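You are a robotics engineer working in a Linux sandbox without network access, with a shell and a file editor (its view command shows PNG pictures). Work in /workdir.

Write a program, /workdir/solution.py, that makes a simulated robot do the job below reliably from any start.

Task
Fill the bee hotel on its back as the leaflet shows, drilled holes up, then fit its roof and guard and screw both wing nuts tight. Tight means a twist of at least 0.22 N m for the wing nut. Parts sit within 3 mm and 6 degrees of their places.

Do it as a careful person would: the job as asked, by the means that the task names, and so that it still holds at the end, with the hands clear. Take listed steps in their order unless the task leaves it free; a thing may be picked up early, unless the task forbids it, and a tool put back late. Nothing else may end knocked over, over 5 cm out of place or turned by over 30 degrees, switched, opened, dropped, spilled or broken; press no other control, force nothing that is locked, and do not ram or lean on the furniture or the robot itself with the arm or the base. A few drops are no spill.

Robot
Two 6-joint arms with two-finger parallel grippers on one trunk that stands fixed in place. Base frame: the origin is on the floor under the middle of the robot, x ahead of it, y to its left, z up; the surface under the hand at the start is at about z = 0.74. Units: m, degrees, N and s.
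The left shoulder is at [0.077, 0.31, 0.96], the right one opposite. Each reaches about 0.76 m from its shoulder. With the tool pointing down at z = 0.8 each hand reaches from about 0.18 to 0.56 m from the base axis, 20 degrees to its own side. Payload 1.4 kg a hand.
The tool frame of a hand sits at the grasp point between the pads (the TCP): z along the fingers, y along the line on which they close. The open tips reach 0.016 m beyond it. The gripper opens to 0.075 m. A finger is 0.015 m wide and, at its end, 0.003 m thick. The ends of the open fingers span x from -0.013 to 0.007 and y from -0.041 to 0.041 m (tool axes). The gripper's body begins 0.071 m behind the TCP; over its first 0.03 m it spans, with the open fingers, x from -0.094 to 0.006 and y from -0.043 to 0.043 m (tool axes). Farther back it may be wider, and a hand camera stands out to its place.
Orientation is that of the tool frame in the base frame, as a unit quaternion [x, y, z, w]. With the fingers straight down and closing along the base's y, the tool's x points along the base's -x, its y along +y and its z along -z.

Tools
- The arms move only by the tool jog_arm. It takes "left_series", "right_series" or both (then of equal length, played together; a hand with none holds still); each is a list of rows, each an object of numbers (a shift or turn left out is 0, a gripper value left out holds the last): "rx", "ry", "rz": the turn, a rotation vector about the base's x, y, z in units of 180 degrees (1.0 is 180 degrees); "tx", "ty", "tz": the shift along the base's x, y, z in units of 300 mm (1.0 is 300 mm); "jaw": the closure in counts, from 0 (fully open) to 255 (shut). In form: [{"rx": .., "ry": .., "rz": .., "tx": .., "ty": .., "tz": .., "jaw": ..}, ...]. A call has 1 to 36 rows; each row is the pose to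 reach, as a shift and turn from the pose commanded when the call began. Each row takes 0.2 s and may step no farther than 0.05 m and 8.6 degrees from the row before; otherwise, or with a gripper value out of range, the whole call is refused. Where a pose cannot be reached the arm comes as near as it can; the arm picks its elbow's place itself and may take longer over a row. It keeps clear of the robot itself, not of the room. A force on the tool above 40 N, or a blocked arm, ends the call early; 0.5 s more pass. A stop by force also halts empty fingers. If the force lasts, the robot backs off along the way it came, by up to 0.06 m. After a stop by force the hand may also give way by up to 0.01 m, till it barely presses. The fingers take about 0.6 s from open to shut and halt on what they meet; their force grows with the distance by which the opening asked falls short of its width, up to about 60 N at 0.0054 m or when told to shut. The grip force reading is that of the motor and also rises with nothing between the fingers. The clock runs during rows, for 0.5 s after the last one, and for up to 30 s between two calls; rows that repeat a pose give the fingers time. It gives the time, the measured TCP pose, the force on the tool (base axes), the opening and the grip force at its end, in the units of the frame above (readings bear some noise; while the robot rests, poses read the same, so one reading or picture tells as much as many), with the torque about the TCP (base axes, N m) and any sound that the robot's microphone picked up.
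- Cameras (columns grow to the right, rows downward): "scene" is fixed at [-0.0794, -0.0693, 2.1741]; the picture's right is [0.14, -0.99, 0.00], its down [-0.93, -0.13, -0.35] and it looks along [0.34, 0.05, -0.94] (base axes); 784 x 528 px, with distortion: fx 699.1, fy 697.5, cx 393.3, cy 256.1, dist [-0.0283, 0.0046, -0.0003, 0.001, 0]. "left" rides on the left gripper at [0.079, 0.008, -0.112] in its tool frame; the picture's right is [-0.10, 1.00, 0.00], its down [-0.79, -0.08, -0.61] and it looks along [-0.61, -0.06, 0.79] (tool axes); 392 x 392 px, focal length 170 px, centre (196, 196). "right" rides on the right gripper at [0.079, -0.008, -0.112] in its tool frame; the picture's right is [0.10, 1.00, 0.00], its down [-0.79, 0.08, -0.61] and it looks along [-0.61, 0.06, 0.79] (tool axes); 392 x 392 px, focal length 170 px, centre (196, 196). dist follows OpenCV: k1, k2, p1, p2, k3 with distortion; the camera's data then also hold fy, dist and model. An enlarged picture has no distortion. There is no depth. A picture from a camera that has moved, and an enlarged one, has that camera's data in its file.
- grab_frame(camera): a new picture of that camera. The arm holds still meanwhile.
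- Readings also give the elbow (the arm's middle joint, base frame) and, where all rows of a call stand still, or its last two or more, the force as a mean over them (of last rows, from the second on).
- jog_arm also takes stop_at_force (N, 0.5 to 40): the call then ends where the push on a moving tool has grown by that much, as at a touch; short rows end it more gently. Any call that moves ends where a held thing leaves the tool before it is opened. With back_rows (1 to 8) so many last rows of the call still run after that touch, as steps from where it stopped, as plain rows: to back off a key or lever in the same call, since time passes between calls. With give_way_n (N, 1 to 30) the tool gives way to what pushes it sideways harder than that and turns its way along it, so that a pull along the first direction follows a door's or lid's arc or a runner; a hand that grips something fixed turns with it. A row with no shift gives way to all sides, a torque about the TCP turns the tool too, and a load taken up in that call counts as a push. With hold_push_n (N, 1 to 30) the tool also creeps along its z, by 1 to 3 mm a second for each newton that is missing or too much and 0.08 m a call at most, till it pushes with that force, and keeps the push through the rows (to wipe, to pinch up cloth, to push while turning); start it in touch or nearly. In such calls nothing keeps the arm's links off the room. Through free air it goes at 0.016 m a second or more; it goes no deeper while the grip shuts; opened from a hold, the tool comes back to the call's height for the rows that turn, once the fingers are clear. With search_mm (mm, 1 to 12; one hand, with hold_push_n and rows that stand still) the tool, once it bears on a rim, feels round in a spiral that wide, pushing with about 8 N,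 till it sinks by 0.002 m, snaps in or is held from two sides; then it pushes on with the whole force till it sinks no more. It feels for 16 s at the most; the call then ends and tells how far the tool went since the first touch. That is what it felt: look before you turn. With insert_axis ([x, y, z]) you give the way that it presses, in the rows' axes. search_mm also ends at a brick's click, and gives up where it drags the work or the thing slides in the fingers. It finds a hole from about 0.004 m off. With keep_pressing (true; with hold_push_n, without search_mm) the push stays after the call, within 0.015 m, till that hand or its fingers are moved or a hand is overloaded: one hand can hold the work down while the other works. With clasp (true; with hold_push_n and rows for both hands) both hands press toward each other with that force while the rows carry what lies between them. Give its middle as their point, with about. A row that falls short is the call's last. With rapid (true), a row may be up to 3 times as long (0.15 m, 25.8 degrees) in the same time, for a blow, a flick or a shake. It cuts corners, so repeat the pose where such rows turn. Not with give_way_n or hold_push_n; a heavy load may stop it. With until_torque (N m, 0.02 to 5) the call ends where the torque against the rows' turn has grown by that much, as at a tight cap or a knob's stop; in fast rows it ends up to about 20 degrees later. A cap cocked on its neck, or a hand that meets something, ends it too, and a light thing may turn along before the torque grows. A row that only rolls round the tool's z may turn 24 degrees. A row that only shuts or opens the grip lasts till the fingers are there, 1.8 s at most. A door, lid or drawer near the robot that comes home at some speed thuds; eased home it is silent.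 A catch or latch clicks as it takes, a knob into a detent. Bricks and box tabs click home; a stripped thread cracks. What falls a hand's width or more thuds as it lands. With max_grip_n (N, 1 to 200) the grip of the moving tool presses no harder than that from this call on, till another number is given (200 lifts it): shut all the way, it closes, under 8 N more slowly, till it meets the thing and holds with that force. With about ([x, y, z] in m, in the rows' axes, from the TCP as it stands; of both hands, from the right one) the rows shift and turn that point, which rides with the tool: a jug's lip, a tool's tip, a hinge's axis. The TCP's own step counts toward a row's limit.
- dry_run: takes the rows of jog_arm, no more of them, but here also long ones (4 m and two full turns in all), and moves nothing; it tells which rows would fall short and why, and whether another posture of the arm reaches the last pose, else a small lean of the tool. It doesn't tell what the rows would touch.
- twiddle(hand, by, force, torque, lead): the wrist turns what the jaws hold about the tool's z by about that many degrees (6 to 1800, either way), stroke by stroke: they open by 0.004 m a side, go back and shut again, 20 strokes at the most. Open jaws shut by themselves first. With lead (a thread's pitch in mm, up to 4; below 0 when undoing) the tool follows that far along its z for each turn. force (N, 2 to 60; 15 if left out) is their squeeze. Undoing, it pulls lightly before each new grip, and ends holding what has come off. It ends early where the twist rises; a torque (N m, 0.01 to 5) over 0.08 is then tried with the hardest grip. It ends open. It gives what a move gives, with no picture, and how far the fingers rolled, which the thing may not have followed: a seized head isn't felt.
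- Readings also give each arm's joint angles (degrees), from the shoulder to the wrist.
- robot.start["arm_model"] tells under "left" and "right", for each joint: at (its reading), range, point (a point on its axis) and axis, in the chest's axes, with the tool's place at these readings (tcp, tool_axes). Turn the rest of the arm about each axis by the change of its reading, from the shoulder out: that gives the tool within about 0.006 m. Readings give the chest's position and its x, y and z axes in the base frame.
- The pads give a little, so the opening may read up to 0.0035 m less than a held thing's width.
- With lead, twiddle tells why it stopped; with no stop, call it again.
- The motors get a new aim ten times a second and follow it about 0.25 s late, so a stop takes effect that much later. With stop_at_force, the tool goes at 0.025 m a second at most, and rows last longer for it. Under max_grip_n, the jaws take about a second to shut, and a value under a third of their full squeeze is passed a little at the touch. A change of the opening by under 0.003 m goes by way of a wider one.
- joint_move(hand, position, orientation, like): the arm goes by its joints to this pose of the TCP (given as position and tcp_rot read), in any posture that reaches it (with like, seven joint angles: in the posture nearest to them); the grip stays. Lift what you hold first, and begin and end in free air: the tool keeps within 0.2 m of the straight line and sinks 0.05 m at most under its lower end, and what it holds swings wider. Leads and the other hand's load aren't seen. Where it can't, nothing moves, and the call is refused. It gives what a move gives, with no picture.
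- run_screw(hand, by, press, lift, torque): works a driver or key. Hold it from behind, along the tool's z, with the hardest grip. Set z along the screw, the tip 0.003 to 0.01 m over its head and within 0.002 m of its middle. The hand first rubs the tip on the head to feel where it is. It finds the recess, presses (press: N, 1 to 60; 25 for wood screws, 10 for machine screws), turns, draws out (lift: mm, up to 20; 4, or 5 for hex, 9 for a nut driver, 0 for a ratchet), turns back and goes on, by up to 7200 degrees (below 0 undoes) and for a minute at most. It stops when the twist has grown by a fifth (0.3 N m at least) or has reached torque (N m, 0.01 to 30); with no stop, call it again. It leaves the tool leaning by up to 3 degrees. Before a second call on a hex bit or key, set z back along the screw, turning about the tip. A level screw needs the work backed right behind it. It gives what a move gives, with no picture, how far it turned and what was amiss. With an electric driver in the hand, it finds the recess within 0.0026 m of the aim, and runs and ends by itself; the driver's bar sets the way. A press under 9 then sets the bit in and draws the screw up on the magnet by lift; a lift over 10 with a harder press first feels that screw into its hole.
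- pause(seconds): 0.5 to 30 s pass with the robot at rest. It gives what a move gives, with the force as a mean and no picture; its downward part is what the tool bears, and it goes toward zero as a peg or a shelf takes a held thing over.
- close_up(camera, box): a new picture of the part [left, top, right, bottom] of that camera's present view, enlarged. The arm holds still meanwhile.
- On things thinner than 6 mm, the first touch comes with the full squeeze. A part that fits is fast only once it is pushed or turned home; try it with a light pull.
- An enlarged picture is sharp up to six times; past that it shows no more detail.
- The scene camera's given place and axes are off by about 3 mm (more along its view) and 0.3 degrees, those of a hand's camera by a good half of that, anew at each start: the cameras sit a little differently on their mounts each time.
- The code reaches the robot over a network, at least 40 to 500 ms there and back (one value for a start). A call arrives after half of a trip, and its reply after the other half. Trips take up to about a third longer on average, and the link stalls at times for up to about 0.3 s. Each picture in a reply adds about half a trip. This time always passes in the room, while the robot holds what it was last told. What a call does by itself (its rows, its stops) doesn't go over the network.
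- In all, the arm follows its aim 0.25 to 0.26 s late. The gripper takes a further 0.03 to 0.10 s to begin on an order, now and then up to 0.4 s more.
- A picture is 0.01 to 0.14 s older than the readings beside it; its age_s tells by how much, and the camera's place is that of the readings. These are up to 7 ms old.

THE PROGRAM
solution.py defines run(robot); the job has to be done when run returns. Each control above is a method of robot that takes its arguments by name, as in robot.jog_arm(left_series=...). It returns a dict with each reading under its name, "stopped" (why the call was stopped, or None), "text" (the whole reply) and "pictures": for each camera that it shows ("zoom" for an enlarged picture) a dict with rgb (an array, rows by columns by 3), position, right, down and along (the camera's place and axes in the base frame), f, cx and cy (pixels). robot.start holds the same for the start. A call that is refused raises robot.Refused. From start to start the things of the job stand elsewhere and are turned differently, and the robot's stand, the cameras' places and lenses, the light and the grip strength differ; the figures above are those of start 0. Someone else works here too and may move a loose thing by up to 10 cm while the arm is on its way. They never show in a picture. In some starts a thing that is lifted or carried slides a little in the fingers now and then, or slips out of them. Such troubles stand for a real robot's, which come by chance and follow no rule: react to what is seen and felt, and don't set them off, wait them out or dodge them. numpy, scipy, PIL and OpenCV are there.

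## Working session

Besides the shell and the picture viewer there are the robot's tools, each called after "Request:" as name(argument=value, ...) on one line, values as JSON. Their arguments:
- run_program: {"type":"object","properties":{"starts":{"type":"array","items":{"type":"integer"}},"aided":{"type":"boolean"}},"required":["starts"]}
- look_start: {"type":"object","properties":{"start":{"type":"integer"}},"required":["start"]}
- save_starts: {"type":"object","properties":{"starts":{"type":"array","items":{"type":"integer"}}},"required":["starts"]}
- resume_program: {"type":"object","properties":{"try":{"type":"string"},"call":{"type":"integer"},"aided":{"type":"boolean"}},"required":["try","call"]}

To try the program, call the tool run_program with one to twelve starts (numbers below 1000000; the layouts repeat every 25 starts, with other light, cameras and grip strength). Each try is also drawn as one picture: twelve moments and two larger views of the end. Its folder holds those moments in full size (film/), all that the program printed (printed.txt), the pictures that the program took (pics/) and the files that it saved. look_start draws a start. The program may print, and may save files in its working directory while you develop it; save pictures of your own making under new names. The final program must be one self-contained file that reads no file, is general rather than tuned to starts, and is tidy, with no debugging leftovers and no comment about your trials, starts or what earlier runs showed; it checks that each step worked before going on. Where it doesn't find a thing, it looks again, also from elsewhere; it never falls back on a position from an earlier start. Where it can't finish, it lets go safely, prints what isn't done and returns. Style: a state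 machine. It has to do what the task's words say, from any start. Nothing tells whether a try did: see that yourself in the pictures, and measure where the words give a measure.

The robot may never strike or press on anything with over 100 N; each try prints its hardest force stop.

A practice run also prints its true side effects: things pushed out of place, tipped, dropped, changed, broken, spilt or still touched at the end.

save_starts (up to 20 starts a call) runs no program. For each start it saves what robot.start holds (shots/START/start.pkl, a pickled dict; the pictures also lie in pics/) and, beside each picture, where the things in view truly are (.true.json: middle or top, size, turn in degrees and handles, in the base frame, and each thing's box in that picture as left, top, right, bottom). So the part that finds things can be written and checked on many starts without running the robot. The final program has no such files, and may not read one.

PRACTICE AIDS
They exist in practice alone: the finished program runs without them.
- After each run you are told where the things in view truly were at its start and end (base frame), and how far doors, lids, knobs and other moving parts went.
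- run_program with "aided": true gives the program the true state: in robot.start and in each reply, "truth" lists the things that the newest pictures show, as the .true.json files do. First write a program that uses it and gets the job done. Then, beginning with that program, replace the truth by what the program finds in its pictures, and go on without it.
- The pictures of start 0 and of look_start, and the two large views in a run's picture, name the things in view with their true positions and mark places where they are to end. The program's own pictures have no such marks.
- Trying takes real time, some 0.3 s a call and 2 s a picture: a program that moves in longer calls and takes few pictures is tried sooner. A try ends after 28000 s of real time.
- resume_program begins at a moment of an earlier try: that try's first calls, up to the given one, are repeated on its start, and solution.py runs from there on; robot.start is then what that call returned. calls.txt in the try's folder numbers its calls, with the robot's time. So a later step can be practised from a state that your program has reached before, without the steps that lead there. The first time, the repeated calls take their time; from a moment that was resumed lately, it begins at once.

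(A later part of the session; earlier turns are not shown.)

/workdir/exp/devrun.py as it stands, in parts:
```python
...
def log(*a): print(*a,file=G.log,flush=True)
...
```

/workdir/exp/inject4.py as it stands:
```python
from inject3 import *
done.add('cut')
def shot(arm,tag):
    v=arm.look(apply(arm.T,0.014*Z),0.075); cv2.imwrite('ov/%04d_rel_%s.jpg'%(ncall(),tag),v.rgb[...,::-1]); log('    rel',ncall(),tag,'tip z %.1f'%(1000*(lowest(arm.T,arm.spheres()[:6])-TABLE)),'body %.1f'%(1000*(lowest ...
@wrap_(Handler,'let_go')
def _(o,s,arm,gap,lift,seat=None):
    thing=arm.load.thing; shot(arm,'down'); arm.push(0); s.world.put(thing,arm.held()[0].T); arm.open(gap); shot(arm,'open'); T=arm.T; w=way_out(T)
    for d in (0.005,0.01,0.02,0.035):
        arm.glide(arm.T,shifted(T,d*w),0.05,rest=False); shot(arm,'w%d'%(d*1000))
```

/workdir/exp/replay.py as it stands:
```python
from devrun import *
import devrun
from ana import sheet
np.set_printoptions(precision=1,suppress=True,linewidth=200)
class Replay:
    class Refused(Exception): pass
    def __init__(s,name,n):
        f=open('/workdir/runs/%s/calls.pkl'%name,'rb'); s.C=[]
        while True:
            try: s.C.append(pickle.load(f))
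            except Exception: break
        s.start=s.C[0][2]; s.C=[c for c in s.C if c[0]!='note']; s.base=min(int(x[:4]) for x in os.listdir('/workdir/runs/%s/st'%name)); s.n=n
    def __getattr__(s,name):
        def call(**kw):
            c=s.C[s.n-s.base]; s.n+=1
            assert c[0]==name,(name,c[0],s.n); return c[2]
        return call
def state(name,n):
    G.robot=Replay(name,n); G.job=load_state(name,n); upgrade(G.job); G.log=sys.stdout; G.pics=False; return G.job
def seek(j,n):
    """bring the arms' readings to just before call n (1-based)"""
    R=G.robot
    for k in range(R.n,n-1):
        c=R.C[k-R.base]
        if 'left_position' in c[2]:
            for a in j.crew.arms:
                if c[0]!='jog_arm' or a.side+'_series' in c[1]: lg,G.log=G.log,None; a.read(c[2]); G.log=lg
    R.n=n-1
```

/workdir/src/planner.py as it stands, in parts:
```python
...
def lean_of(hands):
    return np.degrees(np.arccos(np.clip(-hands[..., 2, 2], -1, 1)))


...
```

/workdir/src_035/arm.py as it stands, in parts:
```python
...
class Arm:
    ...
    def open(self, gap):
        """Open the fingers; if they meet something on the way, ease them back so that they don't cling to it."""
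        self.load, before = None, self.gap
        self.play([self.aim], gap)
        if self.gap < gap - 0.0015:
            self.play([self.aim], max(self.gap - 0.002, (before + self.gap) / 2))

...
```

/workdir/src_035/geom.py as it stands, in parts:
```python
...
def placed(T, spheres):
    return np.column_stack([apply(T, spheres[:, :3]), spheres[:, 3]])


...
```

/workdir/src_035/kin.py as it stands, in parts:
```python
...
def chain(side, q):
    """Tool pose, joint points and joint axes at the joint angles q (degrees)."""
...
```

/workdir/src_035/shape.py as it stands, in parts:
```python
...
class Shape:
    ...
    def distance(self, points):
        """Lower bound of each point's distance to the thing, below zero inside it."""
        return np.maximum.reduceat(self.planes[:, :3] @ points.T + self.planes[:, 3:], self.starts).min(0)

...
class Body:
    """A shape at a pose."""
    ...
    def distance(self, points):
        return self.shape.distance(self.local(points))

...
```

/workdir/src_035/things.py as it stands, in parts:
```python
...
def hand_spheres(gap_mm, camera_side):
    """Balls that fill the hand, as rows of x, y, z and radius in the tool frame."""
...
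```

View /workdir/v/a.png

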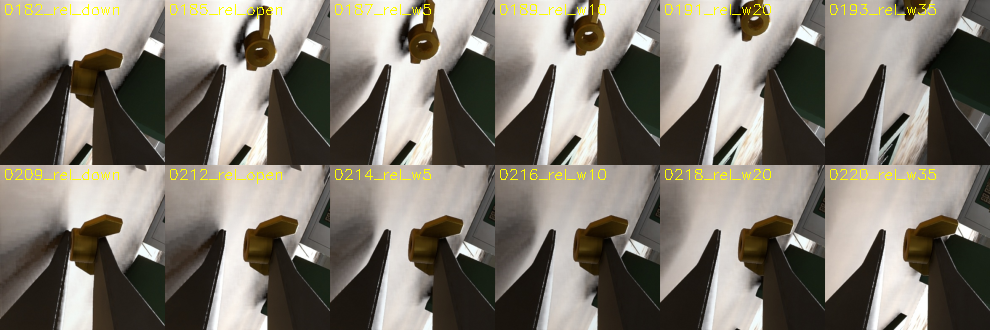

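```bash
cd /workdir; grep -h -B4 -A3 'out of reach' runs/036_start232/log.txt runs/036_start212/log.txt | cut -c1-260; cat src/kin.py | head -30; grep -h 'out of reach' runs/03[1-5]*/log.txt | grep '!' | sed 's/.*can: //' | sed 's/[0-9.]\+/N/g' | sort | uniq -c | sort -rn
```

```text
INSPECT 120 t163 cpu55 #17
    again 125 q0.91 2 [ 0.5  0.2 -0.8 -0.  -0.  -0.3]
    plan r wing nut (0.239 -0.394 0.745) yaw -89 tilt 122 r0.20 lean 11 skew 21 gap 34 -> spot (0.35 -0.45) yaw 15 tilt 29 lean 61 cost 25.8 0.3s
PICK 125 t206 cpu59 #17
      ! 126 right hand out of reach, approached as far as the arm can: row 17 (row 17: the arm would meet the robot's body; short by 0.023 m and 0.0 degrees)
  SETBACK 126 Setback right hand out of reach, approached as far as the arm can
RECOVER 126 t214 cpu59 #17
CHOOSE 128 t217 cpu59 #17
    plan r wing nut (0.239 -0.394 0.745) yaw -89 tilt 122 r0.20 lean 11 skew 21 gap 34 -> spot (0.35 -0.46) yaw 120 tilt 29 lean 61 cost 27.0 0.3s
--
    glance 304 q0.62 [-1.6  2.6 -1.7 -1.1 -0.6 -0.4]
    grasp 308 [-2.   1.7 -1.6  0.7  0.5  0.2] gap 13.5 of 11.5 sag [ 0.1  0.  -0.1  0.1 -0.   0. ]
CARRY 308 t695 cpu102 #17
     load q0.33 [ 0.2  0.5 -0.8  0.  -0.  -0.1]  
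      ! 315 right hand out of reach, approached as far as the arm can: row 4 (row 4: the arm would meet the robot's body; short by 0.006 m and 0.0 degrees)
  SETBACK 315 Setback right hand out of reach, approached as far as the arm can
RECOVER 315 t713 cpu102 #17
CHOOSE 317 t716 cpu102 #17
    plan r wing nut (0.347 -0.435 0.761) yaw 105 tilt 28 r0.32 lean 34 skew 0 gap 25 -> place lean 20 cost 5.0 0.0s
from geom import *

ARM_BASE = {"left": vec(0.06, 0.3, 0.96), "right": vec(0.06, -0.3, 0.96)}
MIRROR = {"left": -1.0, "right": 1.0}
JOINT_LOW = vec(-148, -88, 2, -88, 2, -118)
JOINT_HIGH = vec(173, 118, 175, 88, 178, 118)
JOINT_HOME = vec(0, 0, 90, 90, 90, 0)
JOINT_POINTS = np.array([[0, 0, 0], [0.02, 0, 0], [0.02, 0, 0.264], [0.265, 0, 0.324], [0.265, 0, 0.25],
                         [0.265, 0, 0.2147]])
TCP_HOME = vec(0.221, 0, 0.0837)
UPPER_ARM, FOREARM, FOREARM_BEND = 0.264, math.hypot(0.245, 0.06), math.atan2(0.06, 0.245)
STRETCHED, WELL_BENT = 19.0, 44.0


def chain(side, q):
    """Tool pose, joint points and joint axes at the joint angles q (degrees)."""
    m = MIRROR[side]
    axes = np.array([[0, 0, m], [0, 1, 0], [0, 1, 0], [0, 1, 0], [-m, 0, 0], [0, 0, -m]], float)
    R, t = np.eye(3), ARM_BASE[side].copy()
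    P, A = np.zeros((6, 3)), np.zeros((6, 3))
    for j in range(6):
        P[j], A[j] = R @ JOINT_POINTS[j] + t, R @ axes[j]
        R = R @ rot(axes[j] * math.radians(q[j] - JOINT_HOME[j]))
        t = P[j] - R @ JOINT_POINTS[j]
    return pose(R @ DOWN, R @ TCP_HOME + t), P, A


def forward(side, q):
    return chain(side, q)[0]

      6 row N (row N: the arm would meet the other arm; short by N m and N degrees)
      4 row N (row N: the arm would meet the robot's body; short by N m and N degrees)
      1 row N (row N: joint N at its end (N is at the shoulder); short by N m and N degrees)
```

```bash
cd /workdir; grep "robot's body" runs/0[23]*/log.txt | cut -c1-60,130-220; cat > exp/t92.py <<'E'
from replay import *
import re,glob
for f in sorted(glob.glob('/workdir/runs/03*/log.txt')):
    for l in open(f):
        if "robot's body" in l and '!' in l:
            name=f.split('/')[-2]; n=int(l.split()[1]); side=l.split()[2]
            try: R=Replay(name,n)
            except Exception as e: print(name,e); continue
            r=R.C[n-1-R.base][2]; q=np.array(r[side+'_joint angles'])[[0,1,3,4,5,6]]; T,P,A=chain(side,q)
            tr=Body(TRUNK.shape,np.eye(4)); sp=placed(T,hand_spheres(40,-MIRROR[side])); d=tr.distance(sp[:,:3])-sp[:,3]
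            print(name,n,side,q,'tcp',T[:3,3]*1000,'lean %.0f'%lean_of(T),'gap %.0f at'%(d.min()*1000),sp[d.argmin()]*1000,'P3',P[3]*1000,'P4',P[4]*1000,tr.distance(P[2:])*1000)
E
cd exp; python t92.py
```

```text
runs/028_start26/log.txt:      ! 308 left hand out of reach,he robot's body; short by 0.004 m and 2.0 degrees)
runs/028_start7/log.txt:      ! 372 right hand out of reach,he robot's body; short by 0.004 m and 0.0 degrees)
runs/031_start23/log.txt:      ! 371 right hand out of reachthe robot's body; short by 0.007 m and 0.0 degrees)
runs/032_start101/log.txt:      ! 353 left hand out of reachthe robot's body; short by 0.005 m and 3.0 degrees)
runs/032_start107/log.txt:      ! 383 right hand out of reac the robot's body; short by 0.009 m and 0.0 degrees)
runs/032_start108/log.txt:      ! 554 left hand out of reacht the robot's body; short by 0.007 m and 5.0 degrees)
runs/036_start212/log.txt:      ! 315 right hand out of reac the robot's body; short by 0.006 m and 0.0 degrees)
runs/036_start232/log.txt:      ! 126 right hand out of reacet the robot's body; short by 0.023 m and 0.0 degrees)
031_start23 371 right [ 59.5  20.3 121.4  39.3  95.3 -61.5] tcp [251.3 -81.4 816.9] lean 5 gap 3 at [177.5 -24.9 884.5  20. ] P3 [ 217.6  -32.4 1052.5] P4 [216.9 -33.6 978.5] [182.6 162.5  88.5  64.4]
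032_start101 353 left [-18.9 -15.3 143.1  38.6  93.1  -3.7] tcp [240.1 374.2 868.4] lean 14 gap 1 at [130.8 344.  969.2  19. ] P3 [ 231.   358.5 1111.9] P4 [ 247.4  364.2 1040. ] [189.6 115.3 132.6 115.7]
032_start107 383 right [ 66.9  33.9  98.9  43.5  90.5 -51.7] tcp [240.6  31.8 815.4] lean 4 gap -3 at [171.7  82.4 892.1  20. ] P3 [ 212.1   56.7 1056.7] P4 [214.   61.1 982.8] [154.1 166.7  92.8  60.2]
032_start108 554 left [ 71.7   0.8 130.5  78.9 144.9  45.5] tcp [210.5 220.8 954.1] lean 60 gap -4 at [  69.2  221.5 1009.3   19. ] P3 [ 137.7   65.2 1107.3] P4 [ 126.   100.5 1043.4] [199.  181.7 144.8 135.9]
036_start212 315 right [-62.   37.  145.  -24.9  29.4  24.7] tcp [ 312.2 -446.5  779.7] lean 63 gap 4 at [ 178.1 -393.9  827.1   19. ] P3 [ 168.1 -503.3  923.9] P4 [ 181.6 -528.8  855.7] [145.8  68.3  93.8  85.3]
036_start232 126 right [-45.6  -7.1 149.9  26.2  83.   44.5] tcp [ 234.4 -405.4  826.1] lean 13 gap 12 at [ 186.6 -410.1  893.6   20. ] P3 [ 188.2 -431.  1063.1] P4 [ 198.1 -441.   990.5] [197.  116.4 100.5  66.1]
```

```bash
cd /workdir && wc -l src/*.py && cat solution.py
```

```text
## Context 8 (from 20:05): memory cut, specks fallback, exp/build.py -> final.py (copy to solution.py for validation), exp/sv.py = recorded surveys (dataset(name)), t34 = detection test
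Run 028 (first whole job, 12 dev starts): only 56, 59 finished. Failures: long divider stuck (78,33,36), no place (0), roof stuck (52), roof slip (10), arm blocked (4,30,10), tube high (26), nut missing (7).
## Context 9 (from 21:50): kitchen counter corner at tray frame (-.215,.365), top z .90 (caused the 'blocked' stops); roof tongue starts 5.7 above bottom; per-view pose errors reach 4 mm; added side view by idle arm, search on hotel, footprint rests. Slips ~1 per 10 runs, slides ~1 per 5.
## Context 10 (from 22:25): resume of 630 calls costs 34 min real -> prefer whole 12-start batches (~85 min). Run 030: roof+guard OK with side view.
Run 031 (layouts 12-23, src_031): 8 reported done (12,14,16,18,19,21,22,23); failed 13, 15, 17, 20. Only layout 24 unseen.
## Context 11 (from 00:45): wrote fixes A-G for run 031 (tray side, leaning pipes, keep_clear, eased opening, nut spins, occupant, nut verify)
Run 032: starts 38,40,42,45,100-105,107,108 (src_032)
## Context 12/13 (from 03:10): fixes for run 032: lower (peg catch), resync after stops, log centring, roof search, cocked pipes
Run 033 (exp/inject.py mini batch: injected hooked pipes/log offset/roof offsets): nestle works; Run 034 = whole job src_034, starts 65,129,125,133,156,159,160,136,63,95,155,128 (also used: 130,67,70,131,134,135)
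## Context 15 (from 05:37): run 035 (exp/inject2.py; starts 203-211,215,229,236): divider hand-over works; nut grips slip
   263 src/arm.py
    56 src/calib.py
    88 src/cam.py
   250 src/find.py
   115 src/fit.py
   140 src/geom.py
   262 src/handle.py
   249 src/job.py
    62 src/kin.py
   138 src/kinds.py
    89 src/plan.py
   322 src/planner.py
   381 src/scout.py
   139 src/shape.py
   201 src/things.py
   185 src/world.py
  2940 total
import sys; sys.path[:0]=['/workdir/exp']
from inject4 import *
def run(robot): main(robot, resume=('036_start212',174), stop=lambda j:ncall()>245)
```

```bash
cd /workdir && grep -n "def nut_grips" -A32 src/*.py | head -80; grep -n "trunk_shape" -A14 src/shape.py src/things.py src/kin.py | head -60; grep -n "TRUNK" src/*.py
```

```text
src/kinds.py:62:def nut_grips():
src/kinds.py-63-    """Pinches across the hub. A nut on its side is pinched along its axis, or less surely from wing to wing."""
src/kinds.py-64-    grips = [Grip(0.0144, (0, 0, 0.011), 0, slant) for slant in range(-60, 61, 10)]
src/kinds.py-65-    grips += [Grip(0.0115, (0, -0.0058, 0), way, slant, 0.016, 0.5, pose(ON_EDGE.T))
src/kinds.py-66-              for way in (0, 180) for slant in range(-40, 41, 10)]
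src/kinds.py-67-    grips += [Grip(0.0354, (0, 0, 0.0135), 90, way * slant, 0.0125, 10) for way in (-1, 1) for slant in range(50, 141, 10)]
src/kinds.py-68-    return grips + [Grip(0.0346, (0, -0.0145, -0.005), way, slant, 0.0138 + abs(slant) / 16000, 15, pose(R.T))
src/kinds.py-69-                    for R in ON_A_WING for way in (90, 270) for slant in range(-20, 61, 10)]
src/kinds.py-70-
src/kinds.py-71-
src/kinds.py-72-class Kind:
src/kinds.py-73-    """A sort of thing. A posture is a way in which it rests, the turns about the vertical that look different,
src/kinds.py-74-    and the height of its outline. The tint is its redness and yellowness beside the table's."""
src/kinds.py-75-
src/kinds.py-76-    def __init__(self, name, shape, postures, tint=None, grips=(), turns=1, reversible=False, weight=0.0, squeeze=20):
src/kinds.py-77-        self.name, self.shape, self.postures, self.tint = name, shape, postures, tint
src/kinds.py-78-        self.grips, self.weight, self.squeeze = grips, weight, squeeze
src/kinds.py-79-        self.symmetries = np.array([pose(turn(Z, 360 * k / turns)) @ flip for k in range(turns)
src/kinds.py-80-                                    for flip in (np.eye(4), END_OVER_END)[:1 + reversible]])
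src/kinds.py-81-
src/kinds.py-82-    def resting(self, R, x, y, support):
src/kinds.py-83-        """Its pose when it rests, turned by R, with its middle over (x, y)."""
src/kinds.py-84-        middle = R @ self.shape.middle
src/kinds.py-85-        return pose(R, vec(x - middle[0], y - middle[1], support - (self.shape.corners @ R[2]).min()))
src/kinds.py-86-
src/kinds.py-87-
src/kinds.py-88-def round_postures(radius):
src/kinds.py-89-    return [(UPRIGHT, [0], LENGTH), (LYING, HALF_TURN, 1.2 * radius)]
src/kinds.py-90-
src/kinds.py-91-
src/kinds.py-92-BOTH_ENDS = (np.eye(4), END_OVER_END)
src/kinds.py-93-DIVIDER_POSTURES = [(UPRIGHT, range(0, 180, 3), LENGTH), (ON_EDGE, range(0, 360, 4), 0.013)]
src/kinds.py-94-TRUNK, WRIST = Kind("trunk", trunk_shape(), []), Kind("wrist", wrist_shape(), [])
src/things.py:196:def trunk_shape():
src/things.py-197-    s = Shape()
src/things.py-198-    s.box(-0.3, 0.155, -0.435, 0.435, 0.6, 0.89, False)
src/things.py-199-    for y in (-0.3, 0.3):
src/things.py-200-        s.cylinder(0.06, y, 0.065, 0.885, 1.025)
src/things.py-201-    return s
src/kinds.py:94:TRUNK, WRIST = Kind("trunk", trunk_shape(), []), Kind("wrist", wrist_shape(), [])
src/kinds.py:112:GROUND, FIXED, DRILLED = (BENCH, BOARD), (TRUNK, COUNTER, BENCH, BOARD, LEAFLET), (BLOCK, LOG)
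src/planner.py:105:        others = [other for other in self.world.without(*but, *self.world.hotel()) if other.kind is not TRUNK]
src/scout.py:167:        kept = FIXED if len(world.hotel()) > 1 else (TRUNK,)
src/world.py:34:        self.things = [Thing(TRUNK, np.eye(4))]
src/world.py:73:        return self.without(self.one(TRUNK), *but)
```

```bash
cd /workdir && cat src/kinds.py | sed -n 1,62p && sed -n 90,138p src/kinds.py && cat src/world.py
```

```text
from things import *

UPRIGHT, LYING, ON_EDGE = np.eye(3), turn(Y, 90), turn(X, 90)
ON_A_WING, ON_BOTH_WINGS = [ON_EDGE @ turn(Z, roll) for roll in (-18.5, 18.5)], turn(X, 122)
END_OVER_END = pose(turn(Y, 180), LENGTH * Z)
HALF_TURN = range(0, 180, 12)
SKEWS = vec(0, -7, 7, -14, 14, -21, 21, -28, 28)


class Grip:
    """A pinch at a point of a thing, which lies `beyond` the TCP. The fingers slant from its axis toward `way`.

    T is the hand's pose in the thing's frame. Shut from a skewed pose, the pads turn the thing to match."""

    def __init__(self, width, point, way, slant, beyond=0.008, cost=0.0, frame=np.eye(4)):
        R, point = tool_axes(way, slant), vec(*point)
        T = pose(R, point - beyond * R[:, 2])
        self.skewed = frame @ np.array([turned(T, turn(cross(R[:, 1], Z), skew), point) for skew in SKEWS])
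        self.T, self.width, self.cost = self.skewed[0], width, cost


def top_grips(widths, frames=(np.eye(4),)):
    """Pinches near the top of a filling, for its width across each way."""
    return [Grip(width, (0, 0, LENGTH - depth), way, slant, beyond, cost + 40 * (width - min(widths.values())), frame)
            for way, width in widths.items() for frame in frames for slant in range(-90, 91, 5)
            for depth, beyond, cost in ((0.004, 0.008, 0.4), (0.008, 0.011, 0.8), (0.018, 0.0105, 0.2), (0.018, 0.006, 0.0))]


def pipe_grips(width):
    """Pinches near the top, and with the very tips for a pipe at the end of the arm's reach."""
    far = [Grip(width, (0, 0, LENGTH - 0.003), 0, slant, 0.014, 5.0) for slant in range(56, 79, 2)]
    return top_grips({0: width}) + far


def divider_grips():
    """Pinches at the top edge, and from edge to edge for a divider that has fallen flat."""
    grips = [Grip(0.0078, (x, 0, LENGTH - depth), 0, slant, cost=cost + abs(x) * 50)
             for x in (-0.04, -0.02, -0.012, 0.012, 0.02, 0.04) for slant in range(-30, 31, 10)
             for depth, cost in ((0.011, 0), (0.005, 0.5))]
    return grips + [Grip(LENGTH, (x, -LENGTH / 2, 0), way, slant, 0.013 + slant / 16000, 6 - abs(x) * 80, pose(ON_EDGE.T))
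                    for x in (-0.05, -0.035, -0.02, 0.02, 0.035, 0.05) for way in (0, 180) for slant in range(0, 51, 10)]


def case_grips():
    spots = [(0.0157, (x, b * 0.0662), 0) for x in (-0.04, -0.014, 0.014, 0.04) for b in (-1, 1)]
    spots += [(0.0159, (a * 0.077, y), 90) for y in (-0.03, 0.03) for a in (-1, 1)]
    return [Grip(width, (*point, RIM - depth), way + back, slant, cost=cost + 30 * min(map(abs, point)))
            for width, point, way in spots for back in (0, 180) for slant in range(-20, 41, 10)
            for depth, cost in ((0.014, 0), (0.004, 4))]


def roof_grips():
    grips = []
    for a in (-1, 1):
        along = unit([a * ROOF_FOOT, -ROOF_APEX, 0])
        ridge = vec(0, ROOF_APEX + ROOF_BOARD / abs(along[0]) / 2, ROOF_TOP - 0.011)
        grips += [Grip(ROOF_BOARD, ridge + away * along, heading(along) + back, slant, cost=40 * away)
                  for away in (0.025, 0.04, 0.055) for back in (0, 180) for slant in range(-30, 51, 10)]
    return grips


def nut_grips():


BOTH_ENDS = (np.eye(4), END_OVER_END)
DIVIDER_POSTURES = [(UPRIGHT, range(0, 180, 3), LENGTH), (ON_EDGE, range(0, 360, 4), 0.013)]
TRUNK, WRIST = Kind("trunk", trunk_shape(), []), Kind("wrist", wrist_shape(), [])
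COUNTER = Kind("counter", counter_shape(), [])
BENCH = Kind("tray", tray_shape(), [(UPRIGHT, np.arange(-6, 6.1, 0.75), 0.004)])
BOARD = Kind("parts board", board_shape(), [(UPRIGHT, np.arange(-15, 15.1, 1.5), 0.008)])
LEAFLET = Kind("leaflet", leaflet_shape(), [(UPRIGHT, np.arange(-25, 25.1, 1), 0.003)], (-0.1, -0.1))
CASE = Kind("case", case_shape(), [(UPRIGHT, range(0, 180, 6), RIM)], (0.1, -0.02), case_grips(), weight=5.4, squeeze=60)
LONG_DIVIDER = Kind("long divider", divider_shape(0.0735, True), DIVIDER_POSTURES, None, divider_grips(), 2, weight=0.3, squeeze=55)
SHORT_DIVIDER = Kind("short divider", divider_shape(0.0625, False), DIVIDER_POSTURES, None, divider_grips(), 2, weight=0.3, squeeze=55)
CANE = Kind("bamboo cane", pipe_shape(0.009, 0.0054), round_postures(0.009), (0.01, 0.2), pipe_grips(0.018), 24, True)
TUBE = Kind("nesting tube", pipe_shape(0.012, 0.0089), round_postures(0.012), (0.08, 0.07), pipe_grips(0.024), 24, True)
BLOCK = Kind("drilled block", block_shape(), [(UPRIGHT, HALF_TURN, LENGTH), (LYING, HALF_TURN, 0.029), (ON_EDGE, HALF_TURN, 0.051)],
             None, top_grips({0: 0.0508, 90: 0.0288}, BOTH_ENDS), 2, weight=0.4, squeeze=35)
LOG = Kind("birch log", log_shape(), round_postures(0.025), None, top_grips({0: 0.05}, BOTH_ENDS), 24, weight=0.6, squeeze=35)
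ROOF = Kind("roof", roof_shape(), [(UPRIGHT, range(0, 360, 4), ROOF_TOP)], (-0.3, 0.0), roof_grips(), weight=2.0, squeeze=55)
GUARD = Kind("guard", guard_shape(), [(UPRIGHT, range(0, 180, 4), GUARD_PLATE)], (-0.3, 0.0),
             [Grip(0.0112, (0, 0, 0.018), 0, slant) for slant in range(-20, 31, 10)], 2, weight=0.5, squeeze=35)
NUT = Kind("wing nut", nut_shape(), [(UPRIGHT, HALF_TURN, 0.014), (turn(X, 107), range(0, 360, 15), 0.009)], (0.03, 0.25),
           nut_grips(), 2)
GROUND, FIXED, DRILLED = (BENCH, BOARD), (TRUNK, COUNTER, BENCH, BOARD, LEAFLET), (BLOCK, LOG)
DIVIDERS, PIPES = (LONG_DIVIDER, SHORT_DIVIDER), (CANE, TUBE)


class Place:
    """Where a part belongs, in the case's frame, and how far aside it may be and still go in. On its way down it may
    catch on the case at the levels in `catches`. It may be let go at any of the heights in `releases` above its place."""

    def __init__(self, kind, point, play, catches, releases=(0.0, 0.009, 0.0165, 0.019), yaws=(0,)):
        self.kind, self.T, self.play, self.releases = kind, pose(turn(Z, yaws[0]), point), play, releases
        self.catches = np.subtract(catches, point[2])
        self.entry = self.catches[0]
        self.turns = np.array([pose(turn(Z, yaw - yaws[0])) @ same for yaw in yaws for same in kind.symmetries])
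        if kind is LOG:  # It is loose along the case, so the pads have to set it that way.
            self.turns = self.turns[np.abs(self.turns[:, 0, 1]) > 0.85]


ROOF_PLACE = Place(ROOF, (0, 0.0838, 0), 0.0009, [RIM - TONGUE_FOOT - 0.001, LUG_TOP - TONGUE_FOOT - 0.001], [0])
PLACES = [Place(LONG_DIVIDER, (0, 0, FLOOR), 0.0007, [STUD_TOP - 0.002, RIM], [0]),
          Place(SHORT_DIVIDER, (0, 0, FLOOR), 0.0007, [RIM], [0], [90]),
          *(Place(CANE, (*peg, FLOOR), 0.0023, [RIM, PEG_TOP]) for peg in CANE_PEGS),
          *(Place(TUBE, (*peg, FLOOR), 0.0022, [RIM, PEG_TOP]) for peg in TUBE_PEGS),
          *(Place(BLOCK, (x, -0.031, FLOOR), 0.0012, [RIM, SEPARATOR_TOP]) for x in (0.0196, 0.0534)),
          Place(LOG, (-0.0365, 0.031, FLOOR), 0.002, [RIM]),
          ROOF_PLACE,
          Place(GUARD, (0, 0, RIM), 0.0007, [STUD_TOP], [0]),
          *(Place(NUT, (a * STUD_X, 0, RIM + GUARD_PLATE), 0.0008, [STUD_TOP], [0.006], range(0, 180, 15)) for a in (1, -1))]
from find import *
from arm import *
import collections

TOUCHING, ROOMY, FAR_OFF = 0.002, 0.012, 0.03
BLOCKER_COST = 15.0
UNSEEN_TOP = TABLE + 0.078
PROBE, SEATED = 0.008, 0.003


def gaps(poses, spheres, bodies, most=FAR_OFF):
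    """For each pose of the spheres, their least distance to each body, up to `most`."""
    centres = carried(poses, spheres[:, :3]).reshape(-1, 3)
    radii = np.tile(spheres[:, 3], len(poses))
    low, high, reach = centres.min(0), centres.max(0), most + spheres[:, 3].max()
    found = np.full((len(poses), len(bodies)), most)
    for k, body in enumerate(bodies):
        if norm(body.middle - body.middle.clip(low, high)) < body.shape.radius + reach:
            local = body.local(centres)
            near = np.flatnonzero((np.abs(local - body.shape.middle) - body.shape.half).max(1) < radii + most)
            for part in np.array_split(near, len(near) // 8000 + 1) if len(near) else ():
                np.minimum.at(found[:, k], part // len(spheres), body.shape.distance(local[part]) - radii[part])
    return found


def lowest(poses, spheres):
    return (carried(poses, spheres[:, :3])[..., 2] - spheres[:, 3]).min(-1)


class World:
    """All that is known of the table: the things on it and the room between them."""

    def __init__(self):
        self.things = [Thing(TRUNK, np.eye(4))]
        self.in_hand, self.reserved = [], []

    def one(self, kind):
        return next((thing for thing in self.things if thing.kind is kind), None)

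    def loose(self, kind):
        return [thing for thing in self.things if thing.kind is kind and thing.seat is None]

    def hotel(self):
        """The case and the parts fitted to it."""
        return [thing for thing in self.things if thing.kind is CASE or thing.seat is not None]

    def landmark(self):
        """The piece by which the hotel is seen best."""
        return next((part for part in self.hotel() if part.kind is GUARD), self.one(CASE))

    def missing(self, wanted):
        return wanted - collections.Counter(thing.kind for thing in self.things if thing.seat is None)

    def offset(self, body, place):
        """How far the body's middle is from where it would be in this place, along the place's axes."""
        return apply(inv(self.one(CASE).T @ place.T), body.middle) - body.shape.middle

    def occupant(self, place):
        """The loose thing that has got into this place already; a nut need only be on its stud."""
        for thing in self.loose(place.kind):
            x, y, z = self.offset(thing, place)
            upright = (abs(thing.T[2, 2]) if thing.kind in PIPES else thing.T[2, 2]) > 0.9
            near = math.hypot(x, y) < (0.01 if thing.kind is LOG else 0.004)
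            if upright and near and abs(z) < (place.entry if thing.kind is NUT else SEATED):
                return thing
        return None

    def without(self, *things):
        """What stands on the table, but for these things."""
        return [thing for thing in self.things if thing not in things and thing not in self.in_hand]

    def known(self, *but):
        return self.without(self.one(TRUNK), *but)

    def solids(self, *but):
        """The things that can hide others."""
        return [thing for thing in self.known(*but) if thing.kind not in GROUND]

    def take(self, thing):
        self.in_hand = self.hotel() if thing.kind is CASE else [thing]

    def put(self, thing, T):
        self.in_hand = []
        self.move(thing, T)

    def fit(self, thing, seat):
        thing.seat = seat
        self.put(thing, self.one(CASE).T @ seat)

    def forget(self, thing):
        self.in_hand, thing.seat = [], None
        self.things = self.without(thing)

    def reserve(self, site):
        """Keep the room free that the case and its roof take at this pose."""
        self.reserved = [Body(CASE.shape, site), Body(ROOF.shape, site @ ROOF_PLACE.T)]

    def move(self, thing, T):
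        """Note a thing's new pose; the parts of the hotel go together."""
        case = self.one(CASE)
        if thing.seat is not None:
            thing, T = case, T @ inv(thing.seat)
        thing.T = T
        for part in self.things:
            if part.seat is not None:
                part.T = case.T @ part.seat

    def sunk(self, thing):
        """How far a thing has been seen below what it rests on; the hand that saw it is off by as much."""
        foot = thing.corners[np.argmin(thing.corners[:, 2])]
        raised = any((np.abs(slab.local(foot)[:2]) < np.subtract(TRAY_HALF, 0.004)).all()
                     for slab in self.things if slab.kind in GROUND)
        return float(np.clip((TRAY if raised else TABLE) - thing.bottom, 0, 0.006))

    def crowding(self, poses, spheres, others, target=None, roomy=ROOMY):
        """What it costs to be at each pose among the others, and which loose ones would first have to go.

        The thing to be gripped may be approached very closely, and the table and the tray may be grazed."""
        room = np.column_stack([gaps(poses, spheres, others, roomy), lowest(poses, spheres) - TABLE])
        sunk = 0.0 if target is None else self.sunk(target)
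        room += (2 * TOUCHING + sunk) * np.array([other.kind in GROUND for other in others] + [True])
        room += TOUCHING * np.array([other is target for other in others] + [False])
        stays = np.array([other.kind in (*FIXED, CASE) or other.seat is not None or other is target for other in others] + [True])
        blocked = room < TOUCHING
        cost = excess(-room.clip(TOUCHING), -roomy, 0.45 * roomy).sum(1) + BLOCKER_COST * blocked.sum(1)
        cost[(blocked & stays).any(1)] = np.inf
        return cost, [[others[k] for k in np.flatnonzero(row)] for row in blocked[:, :-1]]

    def spots(self, arm, thing, radius, count):
        """Level, free places in easy reach of the arm where a thing of this radius can be set down, with their costs."""
        x, y = np.meshgrid(np.arange(0.2, 0.64, 0.012), np.arange(-0.72, 0.72, 0.012))
        points = np.stack([x.ravel(), y.ravel(), np.full(x.size, TABLE)], 1)
        away = np.linalg.norm((points - ARM_BASE[arm.side])[:, :2], axis=1)
        x, y, _ = self.one(BENCH).local(points).T
        keep = (np.abs(away - 0.41) < 0.17) & (np.minimum(x - TABLE_FRONT, np.minimum(TABLE_LEFT - y, y - TABLE_RIGHT)) > radius + 0.03)
        points, cost = points[keep], excess(np.abs(away[keep] - 0.37), 0.03, 0.05)
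        ground = [other for other in self.things if other.kind in GROUND]
        for slab in ground:
            points[(np.abs(slab.local(points)[:, :2]) < np.subtract(TRAY_HALF, radius + PROBE)).all(1), 2] = TRAY
        steps = np.linspace(-radius, radius, round(radius / PROBE) + 2)
        disc = np.array([(a, b, PROBE + 0.001, PROBE) for a in steps for b in steps if math.hypot(a, b) < radius + PROBE])
        poses = shifted(np.eye(4), points)
        cost[gaps(poses, disc, ground, 0.001).min(1) < 0] = np.inf
        others = [other for other in self.solids(thing) if other.seat is None] + self.reserved
        room = gaps(poses, vec(0, 0, 0.01, radius)[None], others, 0.07).min(1)
        cost += np.where(room > 0.015, excess(-room, -0.07, 0.025), np.inf)
        found = []
        while len(found) < count and np.isfinite(cost).any():
            best = np.argmin(cost)
            found.append((points[best], cost[best]))
            cost[np.linalg.norm(points - points[best], axis=1) < 0.045] = np.inf
        return found

    def route(self, arm, goal, gap=None, more=()):
        """Corners of a way for the arm to these joint angles: up, across above everything, and down. None if there is none."""
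        if joint_margin(goal) < -1:
            return None
        spheres, others = arm.outline(max(arm.gap, gap or 0)), [*self.without(), *more]
        level = TABLE + 0.03 if self.one(CASE) in self.in_hand else UNSEEN_TOP
        middle = arm.station(0.3, -MIRROR[arm.side] * heading(arm.tool((arm.q + goal) / 2)[:3, 3] - ARM_BASE[arm.side]), 20, 1.12)
        for height in level + np.arange(0.008, 0.16, 0.015):
            up, down = rise(arm, arm.q, spheres, height), rise(arm, goal, spheres, height)[::-1]
            for detour in ([], [middle]):
                poses = np.array([arm.tool(q) for q in joint_steps([up[-1], *detour, down[0]])])
                room = gaps(poses, spheres, others)
                needed = [min(0.018, room[0, k] - 0.002, room[-1, k] - 0.002) if other.kind in (*FIXED, WRIST) else 0.018
                          for k, other in enumerate(others)]
                if lowest(poses, spheres).min() > level and (room > needed).all():
                    return up[1:] + detour + down
        return None


def rise(arm, q, spheres, height):
    """Joint angles from q straight up till the spheres are above the height; the hand leans out where it has to."""
    corners, T = [q], arm.tool(q)
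    across = cross(unit((T[:3, 3] - ARM_BASE[arm.side]) * (1, 1, 0)), Z)
    while lowest(T, spheres) < height - 0.001:
        T = shifted(T, min(0.025, height - lowest(T, spheres)) * Z)
        poses = np.array([turned(T, turn(across, lean), T[:3, 3]) for lean in range(0, 25, 3)])
        reached = np.flatnonzero(joint_margin(arm.joints(poses)) > 1.5)
        if not len(reached):
            break
        T = poses[reached[0]]
        corners.append(arm.joints(T))
    return corners
```

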